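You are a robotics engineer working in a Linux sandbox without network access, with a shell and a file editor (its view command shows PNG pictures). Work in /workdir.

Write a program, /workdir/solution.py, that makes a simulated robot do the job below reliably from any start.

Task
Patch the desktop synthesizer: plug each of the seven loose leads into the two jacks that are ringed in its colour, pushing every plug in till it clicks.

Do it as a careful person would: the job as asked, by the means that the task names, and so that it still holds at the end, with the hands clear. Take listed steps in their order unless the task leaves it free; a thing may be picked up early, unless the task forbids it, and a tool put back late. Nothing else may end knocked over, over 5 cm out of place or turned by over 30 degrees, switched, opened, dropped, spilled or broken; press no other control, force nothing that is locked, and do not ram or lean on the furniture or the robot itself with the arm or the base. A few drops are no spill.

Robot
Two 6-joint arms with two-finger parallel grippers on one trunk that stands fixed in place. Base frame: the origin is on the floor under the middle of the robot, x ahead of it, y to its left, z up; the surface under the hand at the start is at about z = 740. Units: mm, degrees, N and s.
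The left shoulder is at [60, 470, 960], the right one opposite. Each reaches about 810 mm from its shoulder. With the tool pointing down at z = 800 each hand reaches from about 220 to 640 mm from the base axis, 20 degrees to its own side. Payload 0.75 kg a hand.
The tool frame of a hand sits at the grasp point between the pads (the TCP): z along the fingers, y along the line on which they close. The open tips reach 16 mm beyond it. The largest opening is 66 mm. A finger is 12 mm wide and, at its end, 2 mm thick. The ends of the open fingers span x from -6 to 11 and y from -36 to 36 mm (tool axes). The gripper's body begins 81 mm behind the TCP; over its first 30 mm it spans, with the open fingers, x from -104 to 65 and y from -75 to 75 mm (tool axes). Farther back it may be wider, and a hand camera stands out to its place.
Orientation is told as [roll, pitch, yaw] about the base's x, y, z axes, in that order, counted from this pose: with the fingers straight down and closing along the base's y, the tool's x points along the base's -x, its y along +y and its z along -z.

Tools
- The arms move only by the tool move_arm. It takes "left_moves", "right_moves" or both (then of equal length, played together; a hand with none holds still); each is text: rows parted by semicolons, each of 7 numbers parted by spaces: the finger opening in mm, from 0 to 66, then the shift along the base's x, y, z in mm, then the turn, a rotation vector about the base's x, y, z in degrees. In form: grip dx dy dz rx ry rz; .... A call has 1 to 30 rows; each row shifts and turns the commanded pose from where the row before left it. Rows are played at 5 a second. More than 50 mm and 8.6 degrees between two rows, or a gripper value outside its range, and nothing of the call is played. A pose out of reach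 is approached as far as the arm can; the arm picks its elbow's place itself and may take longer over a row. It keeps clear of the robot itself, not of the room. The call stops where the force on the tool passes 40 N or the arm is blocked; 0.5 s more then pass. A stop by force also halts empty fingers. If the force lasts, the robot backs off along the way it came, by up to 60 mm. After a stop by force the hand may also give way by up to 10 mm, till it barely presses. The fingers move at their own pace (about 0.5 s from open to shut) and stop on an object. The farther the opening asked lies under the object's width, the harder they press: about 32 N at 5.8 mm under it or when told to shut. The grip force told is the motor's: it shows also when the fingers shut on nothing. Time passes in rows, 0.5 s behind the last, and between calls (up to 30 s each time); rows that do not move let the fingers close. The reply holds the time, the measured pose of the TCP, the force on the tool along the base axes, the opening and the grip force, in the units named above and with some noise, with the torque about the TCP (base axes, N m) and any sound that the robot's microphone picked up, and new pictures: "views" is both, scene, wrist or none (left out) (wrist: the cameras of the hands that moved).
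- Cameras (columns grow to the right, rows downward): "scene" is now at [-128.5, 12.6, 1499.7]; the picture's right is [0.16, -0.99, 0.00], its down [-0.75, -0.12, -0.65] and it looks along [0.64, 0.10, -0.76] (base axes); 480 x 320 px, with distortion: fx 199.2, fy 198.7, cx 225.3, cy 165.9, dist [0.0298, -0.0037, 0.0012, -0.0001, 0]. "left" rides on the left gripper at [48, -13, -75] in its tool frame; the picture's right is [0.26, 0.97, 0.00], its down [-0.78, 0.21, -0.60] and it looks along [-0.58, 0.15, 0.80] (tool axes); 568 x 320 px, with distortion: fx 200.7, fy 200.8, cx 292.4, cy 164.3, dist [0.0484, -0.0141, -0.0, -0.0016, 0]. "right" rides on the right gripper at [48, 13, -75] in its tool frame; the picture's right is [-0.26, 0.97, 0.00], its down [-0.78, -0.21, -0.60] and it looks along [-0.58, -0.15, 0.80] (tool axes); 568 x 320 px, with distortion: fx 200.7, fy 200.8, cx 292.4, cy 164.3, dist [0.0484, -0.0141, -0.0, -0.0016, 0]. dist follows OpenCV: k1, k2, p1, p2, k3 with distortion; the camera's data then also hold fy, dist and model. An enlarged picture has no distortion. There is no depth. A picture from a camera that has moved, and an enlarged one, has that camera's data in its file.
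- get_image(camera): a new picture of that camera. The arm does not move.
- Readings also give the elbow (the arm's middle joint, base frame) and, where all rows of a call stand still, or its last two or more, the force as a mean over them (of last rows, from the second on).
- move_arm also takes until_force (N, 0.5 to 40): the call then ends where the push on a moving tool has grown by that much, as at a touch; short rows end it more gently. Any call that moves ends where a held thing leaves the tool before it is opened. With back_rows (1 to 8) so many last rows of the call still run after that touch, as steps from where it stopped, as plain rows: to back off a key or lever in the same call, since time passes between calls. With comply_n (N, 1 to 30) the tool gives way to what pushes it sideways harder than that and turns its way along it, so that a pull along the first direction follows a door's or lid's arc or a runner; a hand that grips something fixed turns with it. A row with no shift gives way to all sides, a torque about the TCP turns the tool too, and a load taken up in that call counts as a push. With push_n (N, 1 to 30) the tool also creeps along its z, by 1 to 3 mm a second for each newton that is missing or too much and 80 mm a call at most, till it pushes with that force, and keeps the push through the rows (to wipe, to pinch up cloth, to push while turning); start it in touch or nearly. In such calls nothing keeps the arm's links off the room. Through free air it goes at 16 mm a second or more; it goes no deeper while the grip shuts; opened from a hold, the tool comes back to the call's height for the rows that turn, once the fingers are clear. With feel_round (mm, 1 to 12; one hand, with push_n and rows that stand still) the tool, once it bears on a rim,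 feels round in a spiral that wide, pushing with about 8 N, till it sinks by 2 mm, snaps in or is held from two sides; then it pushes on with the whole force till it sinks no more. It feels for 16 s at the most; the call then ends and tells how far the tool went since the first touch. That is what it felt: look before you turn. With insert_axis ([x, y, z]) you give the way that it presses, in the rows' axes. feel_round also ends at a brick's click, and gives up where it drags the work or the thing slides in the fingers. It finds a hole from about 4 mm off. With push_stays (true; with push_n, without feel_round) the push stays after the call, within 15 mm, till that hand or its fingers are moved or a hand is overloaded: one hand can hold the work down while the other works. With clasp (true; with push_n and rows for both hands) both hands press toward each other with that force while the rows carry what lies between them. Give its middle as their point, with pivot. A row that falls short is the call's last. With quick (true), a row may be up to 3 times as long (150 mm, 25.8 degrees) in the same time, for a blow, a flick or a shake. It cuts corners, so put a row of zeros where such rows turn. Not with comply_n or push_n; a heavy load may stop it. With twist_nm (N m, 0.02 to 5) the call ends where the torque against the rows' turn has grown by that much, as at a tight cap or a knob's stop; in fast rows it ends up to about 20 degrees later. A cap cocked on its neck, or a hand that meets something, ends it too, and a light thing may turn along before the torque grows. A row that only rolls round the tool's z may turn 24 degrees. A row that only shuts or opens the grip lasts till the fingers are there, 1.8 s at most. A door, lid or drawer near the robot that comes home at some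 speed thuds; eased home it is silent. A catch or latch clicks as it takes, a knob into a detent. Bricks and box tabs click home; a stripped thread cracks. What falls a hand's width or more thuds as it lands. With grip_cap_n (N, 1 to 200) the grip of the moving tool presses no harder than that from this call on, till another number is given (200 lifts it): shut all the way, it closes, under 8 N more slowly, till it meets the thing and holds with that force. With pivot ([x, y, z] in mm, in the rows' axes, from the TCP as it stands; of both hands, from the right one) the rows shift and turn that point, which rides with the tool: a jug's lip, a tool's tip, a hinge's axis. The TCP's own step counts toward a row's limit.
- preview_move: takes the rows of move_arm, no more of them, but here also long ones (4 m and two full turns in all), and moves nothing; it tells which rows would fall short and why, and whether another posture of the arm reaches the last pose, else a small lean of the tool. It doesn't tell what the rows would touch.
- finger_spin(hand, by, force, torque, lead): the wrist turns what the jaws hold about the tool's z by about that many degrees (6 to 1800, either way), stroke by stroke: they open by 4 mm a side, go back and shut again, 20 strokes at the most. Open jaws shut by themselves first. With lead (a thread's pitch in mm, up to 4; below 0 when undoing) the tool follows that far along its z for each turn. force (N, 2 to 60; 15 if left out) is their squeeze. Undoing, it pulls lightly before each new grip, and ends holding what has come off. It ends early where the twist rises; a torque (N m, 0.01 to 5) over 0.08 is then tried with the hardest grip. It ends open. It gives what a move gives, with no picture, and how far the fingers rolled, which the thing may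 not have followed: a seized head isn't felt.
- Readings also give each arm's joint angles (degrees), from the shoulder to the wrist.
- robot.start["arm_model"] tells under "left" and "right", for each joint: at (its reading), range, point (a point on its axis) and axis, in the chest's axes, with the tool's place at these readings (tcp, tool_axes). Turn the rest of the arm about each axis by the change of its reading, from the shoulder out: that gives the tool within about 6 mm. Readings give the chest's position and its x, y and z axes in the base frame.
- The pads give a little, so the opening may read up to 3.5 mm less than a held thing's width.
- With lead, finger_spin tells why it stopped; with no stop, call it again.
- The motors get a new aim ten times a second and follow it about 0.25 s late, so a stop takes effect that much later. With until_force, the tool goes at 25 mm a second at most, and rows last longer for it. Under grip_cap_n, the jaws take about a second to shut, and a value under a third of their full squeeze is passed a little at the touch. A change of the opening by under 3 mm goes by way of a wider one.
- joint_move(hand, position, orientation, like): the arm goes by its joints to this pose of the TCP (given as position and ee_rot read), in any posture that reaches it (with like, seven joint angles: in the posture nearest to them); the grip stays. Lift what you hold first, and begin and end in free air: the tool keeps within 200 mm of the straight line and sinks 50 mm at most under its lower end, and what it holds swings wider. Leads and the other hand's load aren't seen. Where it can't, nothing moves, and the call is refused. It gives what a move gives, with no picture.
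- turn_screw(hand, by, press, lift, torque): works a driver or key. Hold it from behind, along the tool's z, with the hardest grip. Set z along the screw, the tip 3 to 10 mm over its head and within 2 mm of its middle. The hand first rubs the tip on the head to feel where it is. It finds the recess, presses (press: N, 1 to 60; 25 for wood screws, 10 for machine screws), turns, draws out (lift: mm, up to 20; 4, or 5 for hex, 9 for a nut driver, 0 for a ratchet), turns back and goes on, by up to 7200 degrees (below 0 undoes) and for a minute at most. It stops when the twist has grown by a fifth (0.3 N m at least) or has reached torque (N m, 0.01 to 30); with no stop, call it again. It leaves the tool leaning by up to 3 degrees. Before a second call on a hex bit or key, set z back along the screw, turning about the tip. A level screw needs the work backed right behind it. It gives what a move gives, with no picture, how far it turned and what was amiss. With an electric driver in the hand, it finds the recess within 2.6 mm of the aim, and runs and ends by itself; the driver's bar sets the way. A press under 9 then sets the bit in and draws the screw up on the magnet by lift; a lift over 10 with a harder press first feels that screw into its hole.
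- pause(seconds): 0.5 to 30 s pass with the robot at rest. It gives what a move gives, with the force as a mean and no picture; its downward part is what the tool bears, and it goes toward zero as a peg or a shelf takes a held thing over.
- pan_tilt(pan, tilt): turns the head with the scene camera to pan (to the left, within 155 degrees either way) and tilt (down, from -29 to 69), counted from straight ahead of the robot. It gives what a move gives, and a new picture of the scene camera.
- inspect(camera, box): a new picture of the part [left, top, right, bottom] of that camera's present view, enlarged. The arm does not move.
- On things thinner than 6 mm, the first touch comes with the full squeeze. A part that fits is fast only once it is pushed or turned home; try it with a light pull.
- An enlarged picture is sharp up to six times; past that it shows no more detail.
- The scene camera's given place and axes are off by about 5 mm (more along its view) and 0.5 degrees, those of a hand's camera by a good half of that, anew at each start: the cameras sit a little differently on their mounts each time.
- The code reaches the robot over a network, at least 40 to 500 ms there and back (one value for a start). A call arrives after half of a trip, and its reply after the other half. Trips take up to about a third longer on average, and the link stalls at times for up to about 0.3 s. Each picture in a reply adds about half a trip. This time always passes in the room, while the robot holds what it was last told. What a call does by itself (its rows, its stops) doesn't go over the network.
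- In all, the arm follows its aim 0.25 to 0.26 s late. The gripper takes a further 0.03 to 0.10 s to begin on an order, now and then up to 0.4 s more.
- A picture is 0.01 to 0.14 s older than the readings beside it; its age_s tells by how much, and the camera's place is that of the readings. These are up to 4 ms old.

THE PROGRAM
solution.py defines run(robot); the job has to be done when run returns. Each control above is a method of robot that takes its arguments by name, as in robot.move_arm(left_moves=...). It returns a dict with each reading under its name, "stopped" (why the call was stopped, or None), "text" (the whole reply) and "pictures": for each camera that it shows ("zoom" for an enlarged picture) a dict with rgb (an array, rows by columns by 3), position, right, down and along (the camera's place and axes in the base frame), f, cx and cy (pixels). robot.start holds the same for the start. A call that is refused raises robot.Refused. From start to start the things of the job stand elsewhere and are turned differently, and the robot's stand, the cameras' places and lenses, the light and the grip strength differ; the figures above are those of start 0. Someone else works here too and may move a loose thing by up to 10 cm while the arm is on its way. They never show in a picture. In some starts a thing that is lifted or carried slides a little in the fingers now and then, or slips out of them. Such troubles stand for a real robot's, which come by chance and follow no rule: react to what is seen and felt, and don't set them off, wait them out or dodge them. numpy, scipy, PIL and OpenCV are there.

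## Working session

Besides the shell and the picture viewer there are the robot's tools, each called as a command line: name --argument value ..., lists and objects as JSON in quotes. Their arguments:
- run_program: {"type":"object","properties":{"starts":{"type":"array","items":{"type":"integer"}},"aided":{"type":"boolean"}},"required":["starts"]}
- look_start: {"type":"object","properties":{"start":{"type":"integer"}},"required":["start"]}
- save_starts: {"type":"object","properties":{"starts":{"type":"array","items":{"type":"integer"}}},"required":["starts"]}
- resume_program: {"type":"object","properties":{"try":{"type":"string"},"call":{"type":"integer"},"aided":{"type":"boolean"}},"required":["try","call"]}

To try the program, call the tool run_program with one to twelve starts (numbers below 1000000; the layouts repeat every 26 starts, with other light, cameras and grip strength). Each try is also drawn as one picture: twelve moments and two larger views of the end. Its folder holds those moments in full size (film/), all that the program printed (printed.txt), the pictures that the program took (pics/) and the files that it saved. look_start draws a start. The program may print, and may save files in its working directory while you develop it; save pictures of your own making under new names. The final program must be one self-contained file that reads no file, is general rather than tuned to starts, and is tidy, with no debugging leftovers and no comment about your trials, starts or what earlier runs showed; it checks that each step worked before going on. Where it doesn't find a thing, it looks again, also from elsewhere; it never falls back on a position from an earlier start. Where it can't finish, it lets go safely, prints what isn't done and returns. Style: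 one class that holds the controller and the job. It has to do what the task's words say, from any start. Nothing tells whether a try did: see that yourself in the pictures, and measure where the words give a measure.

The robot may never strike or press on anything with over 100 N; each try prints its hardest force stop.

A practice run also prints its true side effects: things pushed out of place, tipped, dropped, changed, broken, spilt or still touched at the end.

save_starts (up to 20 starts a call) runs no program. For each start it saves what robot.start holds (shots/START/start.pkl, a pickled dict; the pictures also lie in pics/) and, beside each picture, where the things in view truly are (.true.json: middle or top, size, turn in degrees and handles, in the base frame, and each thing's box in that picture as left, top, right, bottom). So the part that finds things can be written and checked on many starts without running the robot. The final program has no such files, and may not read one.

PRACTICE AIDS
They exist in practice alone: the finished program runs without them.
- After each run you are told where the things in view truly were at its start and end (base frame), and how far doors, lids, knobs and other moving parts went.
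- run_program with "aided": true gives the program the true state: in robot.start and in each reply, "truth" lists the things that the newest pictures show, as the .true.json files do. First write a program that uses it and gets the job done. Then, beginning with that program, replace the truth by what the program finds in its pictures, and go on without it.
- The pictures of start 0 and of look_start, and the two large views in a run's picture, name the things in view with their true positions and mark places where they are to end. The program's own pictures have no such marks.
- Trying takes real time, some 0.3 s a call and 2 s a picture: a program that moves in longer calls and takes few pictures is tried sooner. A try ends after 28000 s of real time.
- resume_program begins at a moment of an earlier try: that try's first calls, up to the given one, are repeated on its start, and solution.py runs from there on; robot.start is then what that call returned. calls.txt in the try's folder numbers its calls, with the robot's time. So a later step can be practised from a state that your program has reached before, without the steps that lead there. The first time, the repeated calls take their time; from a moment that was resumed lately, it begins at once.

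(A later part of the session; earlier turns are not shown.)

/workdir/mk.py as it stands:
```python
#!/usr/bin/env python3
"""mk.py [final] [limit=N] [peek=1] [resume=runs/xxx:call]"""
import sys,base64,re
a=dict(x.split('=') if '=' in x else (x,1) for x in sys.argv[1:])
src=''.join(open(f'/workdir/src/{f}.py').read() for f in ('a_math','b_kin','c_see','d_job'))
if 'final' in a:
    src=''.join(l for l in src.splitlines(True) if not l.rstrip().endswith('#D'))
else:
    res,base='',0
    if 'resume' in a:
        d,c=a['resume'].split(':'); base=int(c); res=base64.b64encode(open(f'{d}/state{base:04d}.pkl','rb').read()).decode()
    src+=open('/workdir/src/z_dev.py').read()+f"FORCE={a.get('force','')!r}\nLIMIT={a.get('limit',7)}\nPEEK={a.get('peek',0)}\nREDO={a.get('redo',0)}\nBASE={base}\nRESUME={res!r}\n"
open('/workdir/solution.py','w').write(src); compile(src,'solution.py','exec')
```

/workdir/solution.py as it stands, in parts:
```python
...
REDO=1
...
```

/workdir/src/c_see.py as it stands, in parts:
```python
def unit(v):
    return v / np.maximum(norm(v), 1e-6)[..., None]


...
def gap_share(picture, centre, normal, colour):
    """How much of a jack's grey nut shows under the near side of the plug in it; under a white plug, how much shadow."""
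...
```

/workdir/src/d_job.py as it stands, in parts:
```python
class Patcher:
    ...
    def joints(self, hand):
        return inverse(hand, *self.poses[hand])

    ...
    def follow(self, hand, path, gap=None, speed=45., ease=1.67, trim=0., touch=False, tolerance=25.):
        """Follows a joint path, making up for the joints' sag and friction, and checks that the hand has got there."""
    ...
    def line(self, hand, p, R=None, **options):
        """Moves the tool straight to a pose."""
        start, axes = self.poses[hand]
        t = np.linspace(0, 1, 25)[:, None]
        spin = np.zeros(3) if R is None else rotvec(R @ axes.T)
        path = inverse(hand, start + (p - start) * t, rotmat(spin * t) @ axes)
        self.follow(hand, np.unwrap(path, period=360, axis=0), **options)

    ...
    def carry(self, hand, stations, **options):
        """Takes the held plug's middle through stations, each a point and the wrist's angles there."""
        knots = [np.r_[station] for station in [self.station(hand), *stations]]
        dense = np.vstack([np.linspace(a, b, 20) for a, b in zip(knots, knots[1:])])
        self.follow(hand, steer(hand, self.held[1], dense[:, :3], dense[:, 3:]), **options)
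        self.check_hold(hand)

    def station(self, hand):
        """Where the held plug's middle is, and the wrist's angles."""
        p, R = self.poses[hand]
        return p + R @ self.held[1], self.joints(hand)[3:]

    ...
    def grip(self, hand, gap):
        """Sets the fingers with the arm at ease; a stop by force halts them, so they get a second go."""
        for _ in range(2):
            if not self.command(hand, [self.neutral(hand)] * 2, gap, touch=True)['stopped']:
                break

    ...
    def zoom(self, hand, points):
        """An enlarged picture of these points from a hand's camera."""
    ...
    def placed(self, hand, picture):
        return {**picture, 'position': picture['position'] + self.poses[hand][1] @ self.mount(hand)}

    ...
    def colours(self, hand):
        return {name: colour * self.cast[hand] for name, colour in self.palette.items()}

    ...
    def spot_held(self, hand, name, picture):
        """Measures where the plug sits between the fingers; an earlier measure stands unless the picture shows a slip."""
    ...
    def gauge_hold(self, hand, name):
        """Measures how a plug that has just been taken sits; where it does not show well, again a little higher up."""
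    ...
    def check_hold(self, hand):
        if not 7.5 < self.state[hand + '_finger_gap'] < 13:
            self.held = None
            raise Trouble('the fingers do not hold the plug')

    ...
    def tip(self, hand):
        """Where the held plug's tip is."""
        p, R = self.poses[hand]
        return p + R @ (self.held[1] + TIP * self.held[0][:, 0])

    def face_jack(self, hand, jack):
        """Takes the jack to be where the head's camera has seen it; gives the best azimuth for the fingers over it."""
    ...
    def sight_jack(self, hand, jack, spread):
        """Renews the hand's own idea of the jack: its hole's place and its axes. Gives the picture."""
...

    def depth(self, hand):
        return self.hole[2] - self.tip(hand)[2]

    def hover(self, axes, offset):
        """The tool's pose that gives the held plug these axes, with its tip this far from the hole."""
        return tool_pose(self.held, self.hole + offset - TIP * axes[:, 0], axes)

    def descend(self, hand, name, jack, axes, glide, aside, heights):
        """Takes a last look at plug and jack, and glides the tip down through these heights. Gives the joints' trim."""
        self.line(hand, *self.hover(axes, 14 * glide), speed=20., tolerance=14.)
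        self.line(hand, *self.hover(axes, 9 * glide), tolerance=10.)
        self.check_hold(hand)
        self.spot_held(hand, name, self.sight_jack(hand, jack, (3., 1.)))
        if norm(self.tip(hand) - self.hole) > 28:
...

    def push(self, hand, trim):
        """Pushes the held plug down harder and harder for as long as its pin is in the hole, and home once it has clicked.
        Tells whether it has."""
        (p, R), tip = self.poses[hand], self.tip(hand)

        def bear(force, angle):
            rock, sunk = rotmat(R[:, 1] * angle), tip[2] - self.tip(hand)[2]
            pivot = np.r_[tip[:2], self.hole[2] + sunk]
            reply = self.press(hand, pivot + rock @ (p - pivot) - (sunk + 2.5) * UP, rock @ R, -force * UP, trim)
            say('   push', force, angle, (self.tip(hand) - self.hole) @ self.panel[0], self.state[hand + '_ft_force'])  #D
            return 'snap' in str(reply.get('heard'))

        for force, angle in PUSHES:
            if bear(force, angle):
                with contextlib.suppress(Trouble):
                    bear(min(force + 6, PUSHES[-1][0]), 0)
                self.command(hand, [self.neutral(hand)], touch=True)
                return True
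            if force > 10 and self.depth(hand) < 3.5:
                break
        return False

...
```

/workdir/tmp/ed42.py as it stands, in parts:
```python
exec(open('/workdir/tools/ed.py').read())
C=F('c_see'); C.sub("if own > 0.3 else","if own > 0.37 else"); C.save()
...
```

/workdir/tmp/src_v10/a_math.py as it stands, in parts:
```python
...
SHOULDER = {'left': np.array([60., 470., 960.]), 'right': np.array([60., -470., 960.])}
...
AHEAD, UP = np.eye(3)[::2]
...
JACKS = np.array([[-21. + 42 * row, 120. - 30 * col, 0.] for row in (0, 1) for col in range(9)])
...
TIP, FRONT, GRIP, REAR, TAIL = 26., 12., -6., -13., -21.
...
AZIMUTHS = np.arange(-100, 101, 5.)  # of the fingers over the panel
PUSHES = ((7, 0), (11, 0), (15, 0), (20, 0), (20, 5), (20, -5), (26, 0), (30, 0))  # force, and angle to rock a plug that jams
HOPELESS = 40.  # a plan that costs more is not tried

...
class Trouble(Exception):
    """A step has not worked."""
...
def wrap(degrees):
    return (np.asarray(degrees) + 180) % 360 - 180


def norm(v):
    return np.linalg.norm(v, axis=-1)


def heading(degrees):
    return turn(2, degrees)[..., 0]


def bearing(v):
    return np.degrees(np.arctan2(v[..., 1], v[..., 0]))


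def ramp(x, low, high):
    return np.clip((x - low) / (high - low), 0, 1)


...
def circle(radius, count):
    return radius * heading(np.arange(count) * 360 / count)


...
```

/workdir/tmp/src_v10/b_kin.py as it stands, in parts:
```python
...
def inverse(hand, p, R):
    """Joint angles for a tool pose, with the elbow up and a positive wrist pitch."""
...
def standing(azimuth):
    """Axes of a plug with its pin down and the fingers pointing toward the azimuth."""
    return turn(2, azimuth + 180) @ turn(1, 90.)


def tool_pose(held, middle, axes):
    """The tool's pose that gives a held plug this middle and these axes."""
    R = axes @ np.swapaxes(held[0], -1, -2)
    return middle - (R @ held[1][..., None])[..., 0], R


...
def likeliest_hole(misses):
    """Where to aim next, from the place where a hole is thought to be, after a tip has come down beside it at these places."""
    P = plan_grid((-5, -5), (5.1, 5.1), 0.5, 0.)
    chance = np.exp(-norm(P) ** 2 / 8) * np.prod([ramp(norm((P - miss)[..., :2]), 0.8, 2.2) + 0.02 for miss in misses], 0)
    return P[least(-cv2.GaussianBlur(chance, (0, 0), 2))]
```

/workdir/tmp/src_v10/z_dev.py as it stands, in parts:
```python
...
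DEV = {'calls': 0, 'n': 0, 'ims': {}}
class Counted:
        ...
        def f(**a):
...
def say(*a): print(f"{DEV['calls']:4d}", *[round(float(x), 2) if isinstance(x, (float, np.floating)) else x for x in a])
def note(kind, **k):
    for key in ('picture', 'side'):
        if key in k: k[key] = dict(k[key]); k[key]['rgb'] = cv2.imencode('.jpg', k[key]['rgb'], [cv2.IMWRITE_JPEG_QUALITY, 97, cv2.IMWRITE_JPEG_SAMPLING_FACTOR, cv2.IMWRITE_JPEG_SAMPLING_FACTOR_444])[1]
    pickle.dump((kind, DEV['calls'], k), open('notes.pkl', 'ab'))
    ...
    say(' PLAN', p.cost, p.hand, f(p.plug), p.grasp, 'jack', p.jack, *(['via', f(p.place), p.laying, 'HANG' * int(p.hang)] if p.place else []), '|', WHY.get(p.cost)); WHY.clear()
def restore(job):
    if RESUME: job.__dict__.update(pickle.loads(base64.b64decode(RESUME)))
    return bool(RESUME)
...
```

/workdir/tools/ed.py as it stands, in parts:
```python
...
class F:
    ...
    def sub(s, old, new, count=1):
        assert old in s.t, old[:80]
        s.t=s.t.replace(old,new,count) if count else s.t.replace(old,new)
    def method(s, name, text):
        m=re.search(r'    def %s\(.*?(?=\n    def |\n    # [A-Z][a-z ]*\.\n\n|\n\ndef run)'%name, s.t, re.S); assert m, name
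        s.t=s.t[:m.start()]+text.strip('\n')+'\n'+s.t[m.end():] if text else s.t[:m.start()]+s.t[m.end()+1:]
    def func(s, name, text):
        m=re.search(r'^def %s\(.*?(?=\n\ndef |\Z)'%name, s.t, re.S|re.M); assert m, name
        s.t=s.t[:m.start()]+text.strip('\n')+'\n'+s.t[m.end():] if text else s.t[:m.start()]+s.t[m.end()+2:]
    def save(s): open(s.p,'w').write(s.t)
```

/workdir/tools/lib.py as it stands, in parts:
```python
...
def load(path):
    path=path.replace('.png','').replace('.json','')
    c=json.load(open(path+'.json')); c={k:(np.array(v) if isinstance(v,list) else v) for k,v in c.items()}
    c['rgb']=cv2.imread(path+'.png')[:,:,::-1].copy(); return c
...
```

View /workdir/tmp/a.png

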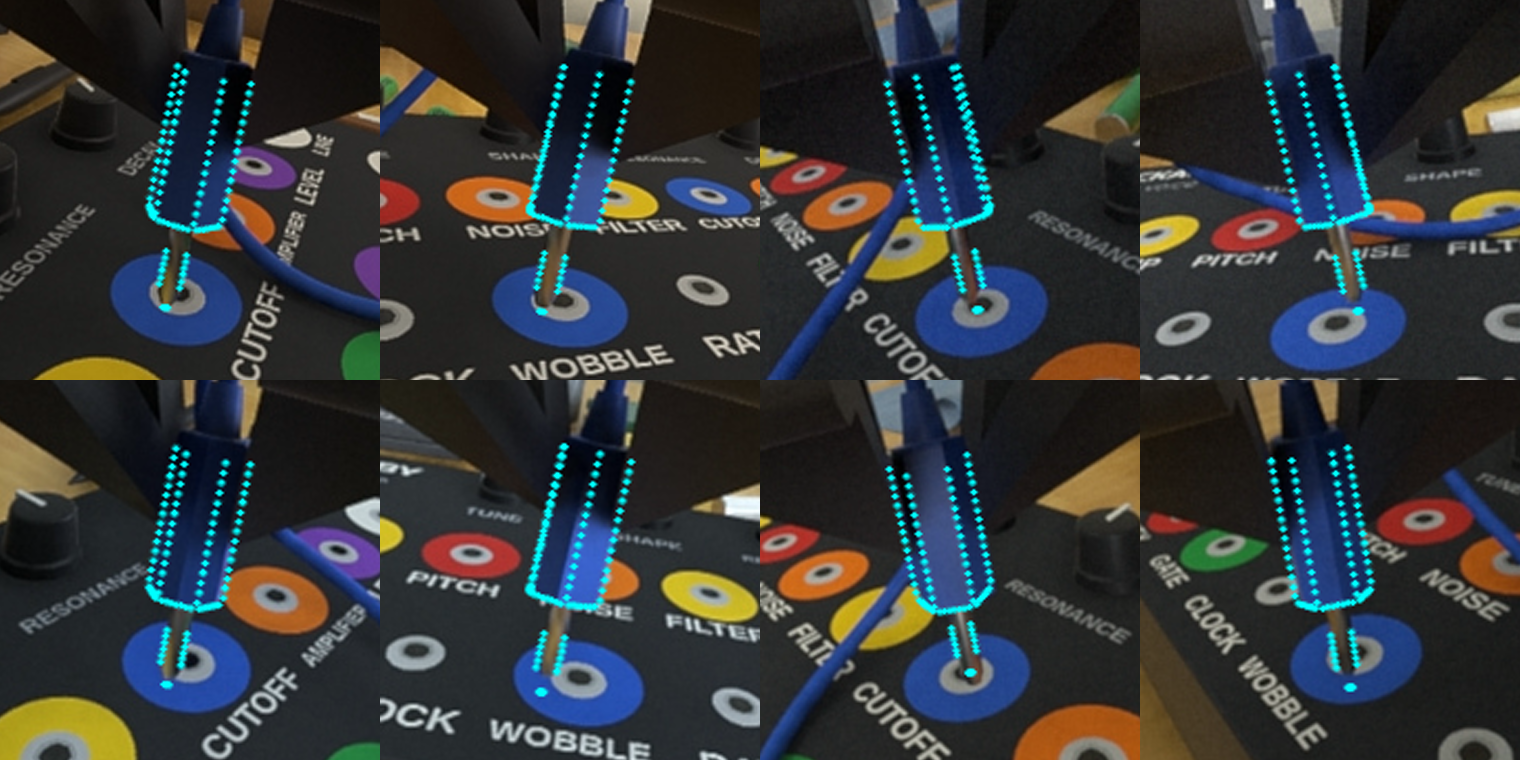

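```bash
cd /workdir && cat > tools/t_push.py <<'EOF'
exec(open('/workdir/tools/lib.py').read())
import re
S=[s for f in sorted(glob.glob('/workdir/tmp/seats_*.pkl')) for s in pickle.load(open(f,'rb'))]
rows=[]
for k in S:
    g=gap_share(k['picture'],k['fit'][1]+JACKS[k['jack']]@k['fit'][0].T,k['fit'][0][:,2],k['palette'][k['name']])
    L=[l for l in open(f"/workdir/runs/{k['run']}/out.txt") if l[:4].strip().isdigit() and k['call']-14<int(l[:4])<k['call'] and ('push' in l or 'snap' in l)]
    t=''
    for l in L:
        if 'snap' in l: t+=' *'; continue
        m=re.search(r'push (\S+) (\S+) \[(.*?)\] \[(.*?)\]',l); d=[float(x) for x in m[3].split()]; f=[float(x) for x in m[4].split(',')]
        t+=f" {m[1]}:{-d[2]:.1f}({f[2]:.0f})"
    rows.append((-g,k['run'][-3:],k['name'],k['jack'],t))
rows.sort()
for r in rows[:14]: print(f"{-r[0]:.2f}",*r[1:])
print()
for r in rows[14::5]: print(f"{-r[0]:.2f}",*r[1:])
EOF
python3 tools/t_push.py
```

```text
1.00 152 green 1  7:8.0(8) 11:11.8(15) * 15:12.7(21) 21:12.7(27)
1.00 161 yellow 13  7:7.7(8) 11:12.2(17) * 15:13.8(22) 21:22.6(27)
0.99 156 red 11  7:8.0(6) 11:11.7(14) * 15:13.4(19) 21:23.2(21)
0.98 161 orange 12  7:8.1(8) 11:12.3(15) * 15:15.3(19) 21:22.0(20)
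0.93 161 red 11  7:7.6(9) 11:12.4(14) * 15:13.3(22) 21:23.5(23)
0.92 152 red 11  7:7.2(7) 11:11.5(16) 15:12.1(23) 20:12.5(27) * 20:17.4(28) 26:18.4(38)
0.90 152 red 0  7:8.2(7) 11:11.9(15) * 15:12.4(25) 21:12.9(30)
0.81 158 red 11  7:8.0(8) 11:11.8(15) * 15:13.0(21) 21:15.2(28)
0.69 154 white 17  7:7.7(6) 11:12.3(14) 15:13.0(22) * 20:19.3(24) 26:19.6(36)
0.62 154 yellow 13  7:7.1(7) 11:11.1(13) 15:12.7(20) * 20:19.4(21) 26:23.9(33)
0.38 159 red 11  7:7.0(6) 11:11.3(12) 15:11.6(24) 20:12.1(26) * 20:14.0(25) 26:19.4(31)
0.31 163 white 8  7:5.4(5) 11:10.3(10) * 15:12.9(18) 21:13.3(28)
0.26 157 orange 12  7:7.7(8) 11:11.2(15) 15:12.3(20) * 20:12.6(26) 26:13.3(30)
0.14 153 yellow 13  7:9.1(8) * 11:14.3(17) 17:15.9(25)

0.11 155 yellow 13  7:8.7(6) 11:11.6(14) 15:12.1(22) * 20:19.3(20) 26:23.1(31)
0.08 160 green 5  7:7.6(7) * 11:13.6(12) 17:15.2(25)
0.02 158 green 5  7:7.5(6) * 11:14.0(11) 17:14.2(24)
0.01 157 white 17  7:7.5(7) * 11:13.2(10) 17:14.0(23)
0.00 160 orange 15  7:6.1(5) 11:8.3(14) * 15:13.0(16) 21:13.5(28)
0.00 152 orange 15  7:7.7(7) * 11:14.1(12) 17:14.4(23)
0.00 152 yellow 10  7:8.1(6) * 11:14.1(11) 17:14.8(25)
0.00 153 orange 15  7:8.2(9) * 11:13.9(18) 17:14.9(26)
0.00 153 white 8  7:6.6(5) * 11:13.1(12) 17:13.3(26)
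0.00 154 green 1  7:5.6(4) 11:12.3(10) * 15:14.3(19) 21:24.5(17)
0.00 154 purple 16  7:8.6(8) * 11:13.6(14) 17:14.4(23)
0.00 155 blue 3  7:7.7(7) * 11:14.0(11) 17:14.3(25)
0.00 155 purple 6  7:7.4(6) * 11:14.2(12) 17:14.5(26)
0.00 155 white 8  7:7.6(6) * 11:13.5(11) 17:14.6(26)
0.00 156 green 5  7:8.5(7) * 11:14.0(13) 17:17.7(18)
0.00 156 red 0  7:8.5(6) * 11:14.6(15) 17:15.2(22)
0.00 157 blue 3  7:7.6(7) * 11:13.6(13) 17:13.8(23)
0.00 157 purple 6  7:8.0(8) * 11:13.4(14) 17:13.6(24)
0.00 158 blue 3  7:8.1(5) * 11:14.4(10) 17:14.8(20)
0.00 158 purple 6  7:8.4(8) * 11:14.0(16) 17:14.2(23)
0.00 158 yellow 13  7:9.2(9) * 11:14.4(17) 17:18.3(26)
0.00 159 orange 12  7:7.4(6) 11:12.5(12) * 15:14.3(19) 21:14.5(28)
0.00 159 yellow 10  7:8.0(7) * 11:13.9(11) 17:14.4(24)
0.00 160 orange 12  7:8.2(6) * 11:14.4(12) 17:14.8(24)
0.00 160 red 11  7:8.1(6) * 11:14.3(12) 17:14.6(23)
0.00 161 blue 14  7:7.9(8) * 11:13.8(12) 17:13.8(26)
0.00 161 red 0  7:7.4(5) * 11:13.0(8) 17:13.9(24)
0.00 162 green 5  7:7.3(6) * 11:13.9(10) 17:14.3(24)
0.00 162 red 0  7:8.2(7) * 11:14.4(14) 17:14.6(22)
0.00 162 yellow 13  7:7.4(5) * 11:14.1(10) 17:14.9(22)
0.00 163 orange 15  7:6.0(4) 11:9.6(12) * 15:13.6(15) 21:13.7(26)
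0.00 163 white 17  7:7.0(6) * 11:13.2(10) 17:13.4(28)
```

```bash
cd /workdir && cat >> tools/t_push.py <<'EOF'
print('--- negatives without click at 11')
n=0
for r in rows[13:]:
    if '* 11' not in r[4] and '* 7' not in r[4]: print(f"{-r[0]:.2f}",*r[1:]); n+=1
print(n,len(rows)-13)
EOF
python3 tools/t_push.py | sed -n '/---/,$p'; grep -c JAM runs/041*/out.txt | tr '\n' ' '; grep -c MISS runs/041*/out.txt | tr '\n' ' '
```

```text
--- negatives without click at 11
0.11 155 yellow 13  7:8.7(6) 11:11.6(14) 15:12.1(22) * 20:19.3(20) 26:23.1(31)
0.10 161 yellow 10  7:8.8(7) 11:11.2(14) 15:14.1(18) * 20:16.8(24)
0.09 152 yellow 13  7:7.7(8) 11:10.2(17) * 15:14.1(22) 21:14.7(32)
0.09 159 purple 6  7:4.9(7) 11:11.4(14) 15:12.3(22) * 20:14.5(23) 26:14.9(29)
0.05 157 red 11  7:8.0(6) 11:11.4(16) * 15:11.7(22) 21:12.2(26)
0.02 155 white 17  7:7.4(7) 11:11.6(12) * 15:13.8(22) 21:14.2(28)
0.01 155 green 1  7:6.3(7) 11:8.1(15) * 15:12.5(16) 21:12.9(26)
0.01 161 white 17  7:6.8(8) 11:9.7(15) * 15:13.8(18) 21:14.3(27)
0.00 153 orange 12  7:8.9(8) 11:11.4(15) * 15:14.0(17) 21:15.4(24)
0.00 160 orange 15  7:6.1(5) 11:8.3(14) * 15:13.0(16) 21:13.5(28)
0.00 152 blue 3  7:2.3(9) 11:9.4(10) * 15:14.2(18) 21:14.5(30)
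0.00 153 green 5  7:7.0(8) 11:9.3(15) * 15:13.1(18) 21:13.7(30)
0.00 154 green 1  7:5.6(4) 11:12.3(10) * 15:14.3(19) 21:24.5(17)
0.00 154 orange 12  7:6.7(6) 11:12.3(10) * 15:14.1(20) 21:14.3(25)
0.00 154 white 8  7:7.2(7) 11:9.6(14) * 15:14.5(20) 21:23.2(20)
0.00 156 purple 6  7:8.7(7) 11:11.7(13) * 15:14.4(19) 21:24.4(19)
0.00 156 white 8  7:5.5(4) 11:11.3(10) * 15:15.9(16) 21:16.5(24)
0.00 157 white 8  7:5.2(5) 11:10.1(10) * 15:14.7(19) 21:15.0(30)
0.00 159 blue 3  7:4.5(6) 11:9.9(12) * 15:13.9(17) 21:14.1(27)
0.00 159 orange 12  7:7.4(6) 11:12.5(12) * 15:14.3(19) 21:14.5(28)
0.00 159 red 0  7:6.9(5) 11:9.4(15) * 15:13.4(17) 21:13.5(27)
0.00 159 white 8  7:6.3(6) 11:10.3(10) * 15:13.0(18) 21:13.4(26)
0.00 160 blue 3  7:5.3(6) 11:10.5(10) * 15:15.4(12) 21:15.8(25)
0.00 160 yellow 13  7:7.5(6) 11:10.6(12) * 15:14.4(15) 21:14.8(24)
0.00 161 purple 16  7:1.8(11) 11:9.6(9) * 15:14.4(18) 21:14.5(31)
0.00 161 white 8  7:3.9(6) 11:9.3(7) * 15:13.8(19) 21:14.4(29)
0.00 162 white 17  7:7.4(5) 11:11.6(12) * 15:15.4(17) 21:15.7(27)
0.00 163 orange 15  7:6.0(4) 11:9.6(12) * 15:13.6(15) 21:13.7(26)
0.00 163 purple 6  7:8.8(8) 11:9.1(6) * 15:13.8(8) 21:13.9(12)
0.00 163 purple 16  7:6.8(7) 11:11.9(9) * 15:13.7(21) 21:13.8(28)
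30 159
runs/041_start152/out.txt:0 runs/041_start153/out.txt:0 runs/041_start154/out.txt:0 runs/041_start155/out.txt:0 runs/041_start156/out.txt:0 runs/041_start157/out.txt:0 runs/041_start158/out.txt:0 runs/041_start159/out.txt:0 runs/041_start160/out.txt:0 runs/041_start161/out.txt:0 runs/041_start162/out.txt:0 runs/041_start163/out.txt:0 runs/041_start152/out.txt:0 runs/041_start153/out.txt:2 runs/041_start154/out.txt:2 runs/041_start155/out.txt:2 runs/041_start156/out.txt:6 runs/041_start157/out.txt:0 runs/041_start158/out.txt:2 runs/041_start159/out.txt:0 runs/041_start160/out.txt:0 runs/041_start161/out.txt:1 runs/041_start162/out.txt:6 runs/041_start163/out.txt:6 
```

```bash
cd /workdir && mkdir -p tmp/src_v11pull && cp src/*.py tmp/src_v11pull/ && cp tmp/src_v10/d_job.py src/d_job.py && cat > tmp/ed43.py <<'EOF'
exec(open('/workdir/tools/ed.py').read())
import re
C=F('c_see')
gs=re.search(r'^def gap_share\(.*?(?=\n\ndef )',C.t,re.S|re.M).group(0)
C.func('gap_share',''); C.save()
Z=F('z_dev'); Z.t=Z.t.replace('def restore(job):',gs+'def restore(job):'); Z.save()
open('/workdir/tools/lib.py','a').write('\n'+gs)
A=F('a_math')
A.sub("PUSHES = ((7, 0), (11, 0), (15, 0), (20, 0), (20, 5), (20, -5), (26, 0), (30, 0))  # force, and angle to rock a plug that jams\n",
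"PUSHES = ((7, 0), (11, 0), (11, 0), (15, 0), (20, 0), (20, 5), (20, -5), (26, 0), (30, 0))  # force, and angle to rock by\n"
"SWEEPS = (11., 13., 15.)  # radii within which cables are swept from a jack, one after the other\n")
A.save()
D=F('d_job')
D.method('depth','''
    def depth(self, hand):
        return self.hole[2] - self.tip(hand)[2]

    def pinches(self, hand):
        """Whether a plug that has not clicked bears hard just short of home, as it does on a cable under its shoulder."""
        if REDO and not DEV.get(('redo', tuple(self.seated))) and self.depth(hand) > 4: return True  #D
        return self.depth(hand) > 10 and self.state[hand + '_ft_force'][2] > 12

    def hover(self, axes, offset):
        """The tool's pose that gives the held plug these axes, with its tip this far from the hole."""
        return tool_pose(self.held, self.hole + offset - TIP * axes[:, 0], axes)
''')
D.sub('''    def push(self, hand, trim):
        """Pushes the held plug down harder and harder for as long as its pin is in the hole, and home once it has clicked.
        Tells whether it has."""''','''    def push(self, hand, trim, wary):
        """Pushes the held plug down harder and harder for as long as its pin is in the hole and, if wary, no cable is in
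        its way; and home once it has clicked. Tells whether it has."""''')
D.sub("            if force > 10 and self.depth(hand) < 3.5:\n","            if force > 10 and self.depth(hand) < 3.5 or wary and self.pinches(hand):\n")
D.method('plug_in','''
    def sweep(self, hand, axes, glide, radius):
        """Lifts the held plug clear, so that a cable that it has caught springs back, and lowers it straight. Then its tip
        spirals outward just above the panel, which pushes low cables away and lets high ones slip off its shoulder."""
        self.line(hand, *self.hover(axes, 8 * UP), speed=6., tolerance=18.)
        say('   out', self.tip(hand) - self.hole, self.state[hand + '_ft_force'])  #D
        for height in (45, 12, 4):
            self.line(hand, *self.hover(axes, height * UP), speed=15., tolerance=14.)
            if height == 45: cv2.imwrite(f'c{DEV["calls"]:04d}.jpg', self.zoom(hand, np.vstack([self.hole + circle(35, 8), self.hole + 50 * UP]))['rgb'][::-1, ::-1, ::-1])  #D
        t = np.linspace(0, 1, 81)[:, None]
        spiral = UP + radius * ramp(t, 0, 0.5) * heading(bearing(glide) + 720 * t[:, 0])
        path = np.vstack([self.joints(hand), inverse(hand, *self.hover(axes, spiral))])
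        self.follow(hand, path, speed=4., trim=self.trim(hand), tolerance=14.)
        say('   swept', spiral[-1], self.tip(hand) - self.hole, self.state[hand + '_ft_force'])  #D
        DEV['redo', tuple(self.seated)] = 1  #D

    def seat(self, hand, name, jack, axes, glide):
        """Glides the held plug's tip into the hole and pushes it in till it clicks. A miss tells where to try next; a cable
        in the way is swept aside, and the glide then keeps low."""
        across, aside = unit(np.cross(UP, glide)), np.zeros(3)
        misses, drifts, jams, sweeps = [], [0.], 0, list(SWEEPS)
        while len(misses) < 6 and jams < 2:
            self.line(hand, *self.hover(axes, 14 * glide), speed=20., tolerance=14.)
            self.line(hand, *self.hover(axes, 9 * glide), tolerance=10.)
            self.check_hold(hand)
            self.spot_held(hand, name, self.sight_jack(hand, jack, (3., 1.)))
            if norm(self.tip(hand) - self.hole) > 28:
                raise Trouble('the plug does not get over its jack')
            for height in (5, 2, -1.5):
                trim = self.trim(hand)
                self.line(hand, *self.hover(axes, aside + (height + 0.8) * glide - 0.8 * UP), trim=trim)
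            if self.push(hand, trim, wary=bool(sweeps)):
                self.seated.add(jack)
                self.grip(hand, 17.)  #D
                note('seat', picture=self.placed(hand, self.zoom(hand, np.vstack([self.hole + circle(30, 8), self.hole + 30 * UP]))), hand=hand, jack=jack, name=name, panel=self.socket, palette=self.colours(hand), rings=self.rings, pose=self.poses[hand], held=self.held, facets=self.facets)  #D
                say('   SEATED', name, jack, 'sweeps', len(SWEEPS) - len(sweeps), 'misses', len(misses))  #D
                return
            if sweeps and self.pinches(hand):
                say('   PINCH', name, jack)  #D
                cv2.imwrite(f'c{DEV["calls"]:04d}.jpg', self.zoom(hand, self.hole + circle(25, 8))['rgb'][::-1, ::-1, ::-1])  #D
                self.sweep(hand, axes, glide, sweeps.pop(0))
                glide = np.r_[glide[:2], 0.5]
                continue
            picture = self.sight_jack(hand, jack, (2.5, 1.))
            depth = self.depth(hand)
            if depth < 6:  # the tip rests beside the hole, which tells how far along the line of sight it truly is
                sight = unit(self.tip(hand) - picture['position'])
                slide = np.clip(depth / (sight @ self.socket[0][:, 2]), -3, 3) * sight
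                drifts.append((self.tip(hand) - self.hole - aside) @ across)
                self.held = self.held[0], self.held[1] + slide @ self.poses[hand][1]
                misses = [miss + slide for miss in misses] + [self.tip(hand) - self.hole]
                aside = likeliest_hole(misses) - np.clip(np.mean(drifts), -2, 2) * across
                say('   MISS slide', slide @ sight, 'at', misses[-1], 'next', aside)  #D
            else:
                jams += 1
                say('   JAM', depth)  #D
            p, R = self.poses[hand]
            self.line(hand, p + UP * (depth + 10), R, speed=8.)
        raise Trouble('the plug has not clicked in')

    def plug_in(self, hand, name, jack):
        """Stands the held plug over the jack and seats it."""
        self.gauge_hold(hand, name)
        azimuth = self.face_jack(hand, jack)
        axes = self.panel[0] @ standing(azimuth)
        radial = bearing(self.hole - SHOULDER[hand])
        oblique = wrap(bearing(-axes[:, 2]) - radial)
        glide = UP - 0.9 * heading(radial + np.copysign(np.clip(abs(oblique), 25, 65), oblique))
        (start, now), goal = self.station(hand), self.hole + (42 + TIP) * UP + 65 * axes[:, 2]
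        wrist = inverse(hand, *self.hover(axes, 36 * glide))[3:]
        self.carry(hand, [(start + 30 * UP, now), (start + (goal - start) * [0.15, 0.15, 1], now + 0.1 * (wrist - now)), (goal, wrist)],
                   speed=35., tolerance=18.)
        self.sight_jack(hand, jack, (12., 3.))
        axes = self.socket[0] @ standing(azimuth)
        say('   azimuth', azimuth, 'oblique', oblique, 'glide', glide)  #D
        self.line(hand, *self.hover(axes, 36 * glide), speed=20., tolerance=14.)
        self.seat(hand, name, jack, axes, glide)
''')
D.save()
EOF
python3 tmp/ed43.py && diff src/c_see.py tmp/src_v10/c_see.py; ./mk.py limit=2 redo=1
```

```text
(no output)
```

run_program --starts '[152,153,154,161]'

```text
start 152: the program ran to its end; ended at 452 s after 323 calls; force stops 1, the hardest at 40 N; side effects: none; picture: runs/043_start152/film.png
truly, at the start (base frame, mm): red bay lead middle [382.0, -404.0, 744.0]; red jack plug middle [311.0, -460.0, 745.0], turned 168.0 degrees; red jack plug middle [294.0, -423.0, 745.0], turned -179.0 degrees; yellow bay lead middle [383.0, 381.0, 749.0]; yellow jack plug middle [471.0, 364.0, 745.0], turned -58.0 degrees; yellow jack plug middle [455.0, 328.0, 745.0], turned -55.0 degrees; green bay lead middle [379.0, -167.0, 743.0]; green jack plug middle [298.0, -206.0, 745.0], turned 175.0 degrees; green jack plug middle [289.0, -167.0, 745.0], turned 179.0 degrees; blue bay lead middle [271.0, -46.0, 744.0]; blue jack plug middle [251.0, 42.0, 745.0], turned 52.0 degrees; blue jack plug middle [291.0, 42.0, 745.0], turned 65.0 degrees; purple bay lead middle [308.0, 282.0, 743.0]; purple jack plug middle [398.0, 276.0, 745.0], turned -39.0 degrees; purple jack plug middle [386.0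, 237.0, 745.0], turned -27.0 degrees; orange bay lead middle [363.0, 418.0, 750.0]
truly, at the end (base frame, mm): red bay lead middle [382.0, -404.0, 744.0]; red jack plug middle [311.0, -460.0, 745.0], turned 168.0 degrees; red jack plug middle [294.0, -423.0, 745.0], turned -179.0 degrees; yellow bay lead middle [380.0, 374.0, 749.0]; yellow jack plug middle [470.0, 362.0, 745.0], turned -57.0 degrees; yellow jack plug middle [455.0, 328.0, 745.0], turned -50.0 degrees; green bay lead middle [379.0, -167.0, 743.0]; green jack plug middle [298.0, -206.0, 745.0], turned -161.0 degrees; green jack plug middle [289.0, -167.0, 745.0], turned 175.0 degrees; blue bay lead middle [375.0, 25.0, 805.0]; purple bay lead middle [308.0, 282.0, 743.0]; purple jack plug middle [398.0, 276.0, 745.0], turned -40.0 degrees; purple jack plug middle [386.0, 237.0, 745.0], turned -27.0 degrees; orange bay lead middle [382.0, 40.0, 809.0]; orange jack plug middle [417.0, -13.0, 792.0], turned 113.0 degrees; orange jack plug middle [408.0, 76.0, 792.0], turned -104.0 degrees
blue lead: the hand is held back
All seven leads are plugged in.
 323 == end t=451.4 real=920 seated=[3, 12, 14, 15]

start 153: the program ran to its end; ended at 984 s after 734 calls; force stops 3, the hardest at 49 N; side effects: none; picture: runs/043_start153/film.png
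truly, at the start (base frame, mm): red bay lead middle [453.0, -446.0, 744.0]; red jack plug middle [368.0, -475.0, 745.0], turned 149.0 degrees; red jack plug middle [363.0, -435.0, 745.0], turned 162.0 degrees; yellow bay lead middle [247.0, 344.0, 748.0]; yellow jack plug middle [336.0, 358.0, 745.0], turned -42.0 degrees; yellow jack plug middle [332.0, 318.0, 745.0], turned -47.0 degrees; green bay lead middle [442.0, -262.0, 750.0]; green jack plug middle [354.0, -282.0, 745.0], turned 147.0 degrees; green jack plug middle [356.0, -242.0, 745.0], turned 148.0 degrees; blue bay lead middle [267.0, -79.0, 744.0]; blue jack plug middle [256.0, 10.0, 745.0], turned 46.0 degrees; blue jack plug middle [296.0, 6.0, 745.0], turned 60.0 degrees; purple bay lead middle [385.0, 285.0, 743.0]; purple jack plug middle [473.0, 303.0, 745.0], turned -24.0 degrees; purple jack plug middle [473.0, 263.0, 745.0], turned -10.0 degrees; orange bay lead middle [287.0, 468.0, 751.0]
truly, at the end (base frame, mm): red bay lead middle [453.0, -446.0, 744.0]; red jack plug middle [368.0, -475.0, 745.0], turned 149.0 degrees; red jack plug middle [363.0, -435.0, 745.0], turned 162.0 degrees; yellow bay lead middle [247.0, 344.0, 748.0]; yellow jack plug middle [336.0, 358.0, 745.0], turned -42.0 degrees; yellow jack plug middle [332.0, 318.0, 745.0], turned -47.0 degrees; green bay lead middle [442.0, -262.0, 750.0]; green jack plug middle [354.0, -282.0, 745.0], turned 147.0 degrees; green jack plug middle [356.0, -242.0, 745.0], turned 148.0 degrees; blue bay lead middle [392.0, -8.0, 810.0]; blue jack plug middle [371.0, 6.0, 792.0], turned -124.0 degrees; blue jack plug middle [419.0, -49.0, 792.0], turned 38.0 degrees; purple bay lead middle [385.0, 285.0, 743.0]; purple jack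 plug middle [473.0, 303.0, 745.0], turned -24.0 degrees; purple jack plug middle [473.0, 263.0, 745.0], turned -10.0 degrees; orange bay lead middle [399.0, -23.0, 802.0]
orange lead: stopped in row 3 (left hand): the force on the tool passed its limit at 40 N (the readings are fr
orange lead: the fingers do not hold the plug
orange lead: the fingers do not hold the plug
orange lead: the hand is held back
orange lead: stopped in row 3 (left hand): the force on the tool passed its limit at 49 N (the readings are fr
All seven leads are plugged in.
 734 == end t=982.5 real=2181 seated=[3, 12, 14, 15]

start 154: the program ran to its end; ended at 758 s after 565 calls; force stops 0; side effects: none; picture: runs/043_start154/film.png
truly, at the start (base frame, mm): red bay lead middle [473.0, -414.0, 744.0]; red jack plug middle [383.0, -420.0, 745.0], turned 134.0 degrees; red jack plug middle [390.0, -381.0, 745.0], turned 147.0 degrees; yellow bay lead middle [451.0, 386.0, 750.0]; yellow jack plug middle [540.0, 388.0, 745.0], turned -18.0 degrees; green bay lead middle [412.0, -178.0, 750.0]; green jack plug middle [324.0, -195.0, 745.0], turned 145.0 degrees; green jack plug middle [326.0, -155.0, 745.0], turned 146.0 degrees; blue bay lead middle [319.0, -33.0, 744.0]; blue jack plug middle [321.0, 56.0, 745.0], turned 38.0 degrees; blue jack plug middle [360.0, 46.0, 745.0], turned 51.0 degrees; purple bay lead middle [370.0, 269.0, 743.0]; purple jack plug middle [436.0, 329.0, 745.0], turned 7.0 degrees; purple jack plug middle [456.0, 295.0, 745.0], turned 20.0 degrees; orange bay lead middle [299.0, 500.0, 749.0]; orange jack plug middle [385.0, 476.0, 745.0], turned -61.0 degrees
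truly, at the end (base frame, mm): red bay lead middle [473.0, -414.0, 744.0]; red jack plug middle [383.0, -420.0, 745.0], turned 134.0 degrees; red jack plug middle [390.0, -381.0, 745.0], turned 147.0 degrees; yellow bay lead middle [451.0, 386.0, 750.0]; yellow jack plug middle [531.0, 427.0, 745.0], turned -18.0 degrees; yellow jack plug middle [540.0, 388.0, 745.0], turned -18.0 degrees; green bay lead middle [412.0, -178.0, 750.0]; green jack plug middle [324.0, -195.0, 745.0], turned 145.0 degrees; green jack plug middle [326.0, -155.0, 745.0], turned 147.0 degrees; blue bay lead middle [466.0, 71.0, 806.0]; blue jack plug middle [441.0, 130.0, 792.0], turned -13.0 degrees; blue jack plug middle [480.0, 68.0, 792.0], turned -22.0 degrees; purple bay lead middle [371.0, 267.0, 743.0]; purple jack plug middle [436.0, 329.0, 745.0], turned 9.0 degrees; purple jack plug middle [456.0, 295.0, 745.0], turned 24.0 degrees; orange bay lead middle [457.0, 77.0, 809.0]
blue lead: the plug has not clicked in
orange lead: the fingers do not hold the plug
orange lead: the plug has not clicked in
All seven leads are plugged in.
 565 == end t=756.4 real=1551 seated=[3, 12, 14, 15]

start 161: the program ran to its end; ended at 445 s after 372 calls; force stops 1, the hardest at 40 N; side effects: none; picture: runs/043_start161/film.png
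truly, at the start (base frame, mm): red bay lead middle [388.0, -447.0, 744.0]; red jack plug middle [312.0, -495.0, 745.0], turned 162.0 degrees; red jack plug middle [299.0, -457.0, 745.0], turned 176.0 degrees; yellow bay lead middle [404.0, 297.0, 751.0]; yellow jack plug middle [486.0, 332.0, 745.0], turned -22.0 degrees; yellow jack plug middle [492.0, 293.0, 745.0], turned -41.0 degrees; green bay lead middle [485.0, -210.0, 750.0]; green jack plug middle [415.0, -266.0, 745.0], turned 173.0 degrees; green jack plug middle [398.0, -230.0, 745.0], turned 174.0 degrees; blue bay lead middle [296.0, -73.0, 744.0]; blue jack plug middle [256.0, 7.0, 745.0], turned 66.0 degrees; blue jack plug middle [295.0, 17.0, 745.0], turned 79.0 degrees; purple bay lead middle [263.0, 182.0, 743.0]; purple jack plug middle [347.0, 213.0, 745.0], turned -6.0 degrees; purple jack plug middle [353.0, 174.0, 745.0], turned 4.0 degrees; orange bay lead middle [338.0, 253.0, 748.0]
truly, at the end (base frame, mm): red bay lead middle [388.0, -447.0, 744.0]; red jack plug middle [312.0, -495.0, 745.0], turned 162.0 degrees; red jack plug middle [299.0, -457.0, 745.0], turned 176.0 degrees; yellow bay lead middle [369.0, 64.0, 785.0]; yellow jack plug middle [411.0, 171.0, 755.0], turned -75.0 degrees; yellow jack plug middle [411.0, 76.0, 787.0], turned -22.0 degrees; green bay lead middle [485.0, -210.0, 750.0]; green jack plug middle [415.0, -266.0, 745.0], turned 173.0 degrees; green jack plug middle [398.0, -230.0, 745.0], turned 174.0 degrees; blue bay lead middle [402.0, 5.0, 805.0]; purple bay lead middle [263.0, 181.0, 743.0]; purple jack plug middle [347.0, 213.0, 745.0], turned -4.0 degrees; purple jack plug middle [351.0, 176.0, 745.0], turned 6.0 degrees; orange bay lead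 middle [411.0, -9.0, 815.0]; orange jack plug middle [413.0, 13.0, 792.0], turned -129.0 degrees; orange jack plug middle [408.0, -77.0, 792.0], turned 110.0 degrees
All seven leads are plugged in.
 372 == end t=444.0 real=1330 seated=[3, 12, 14, 15]
```

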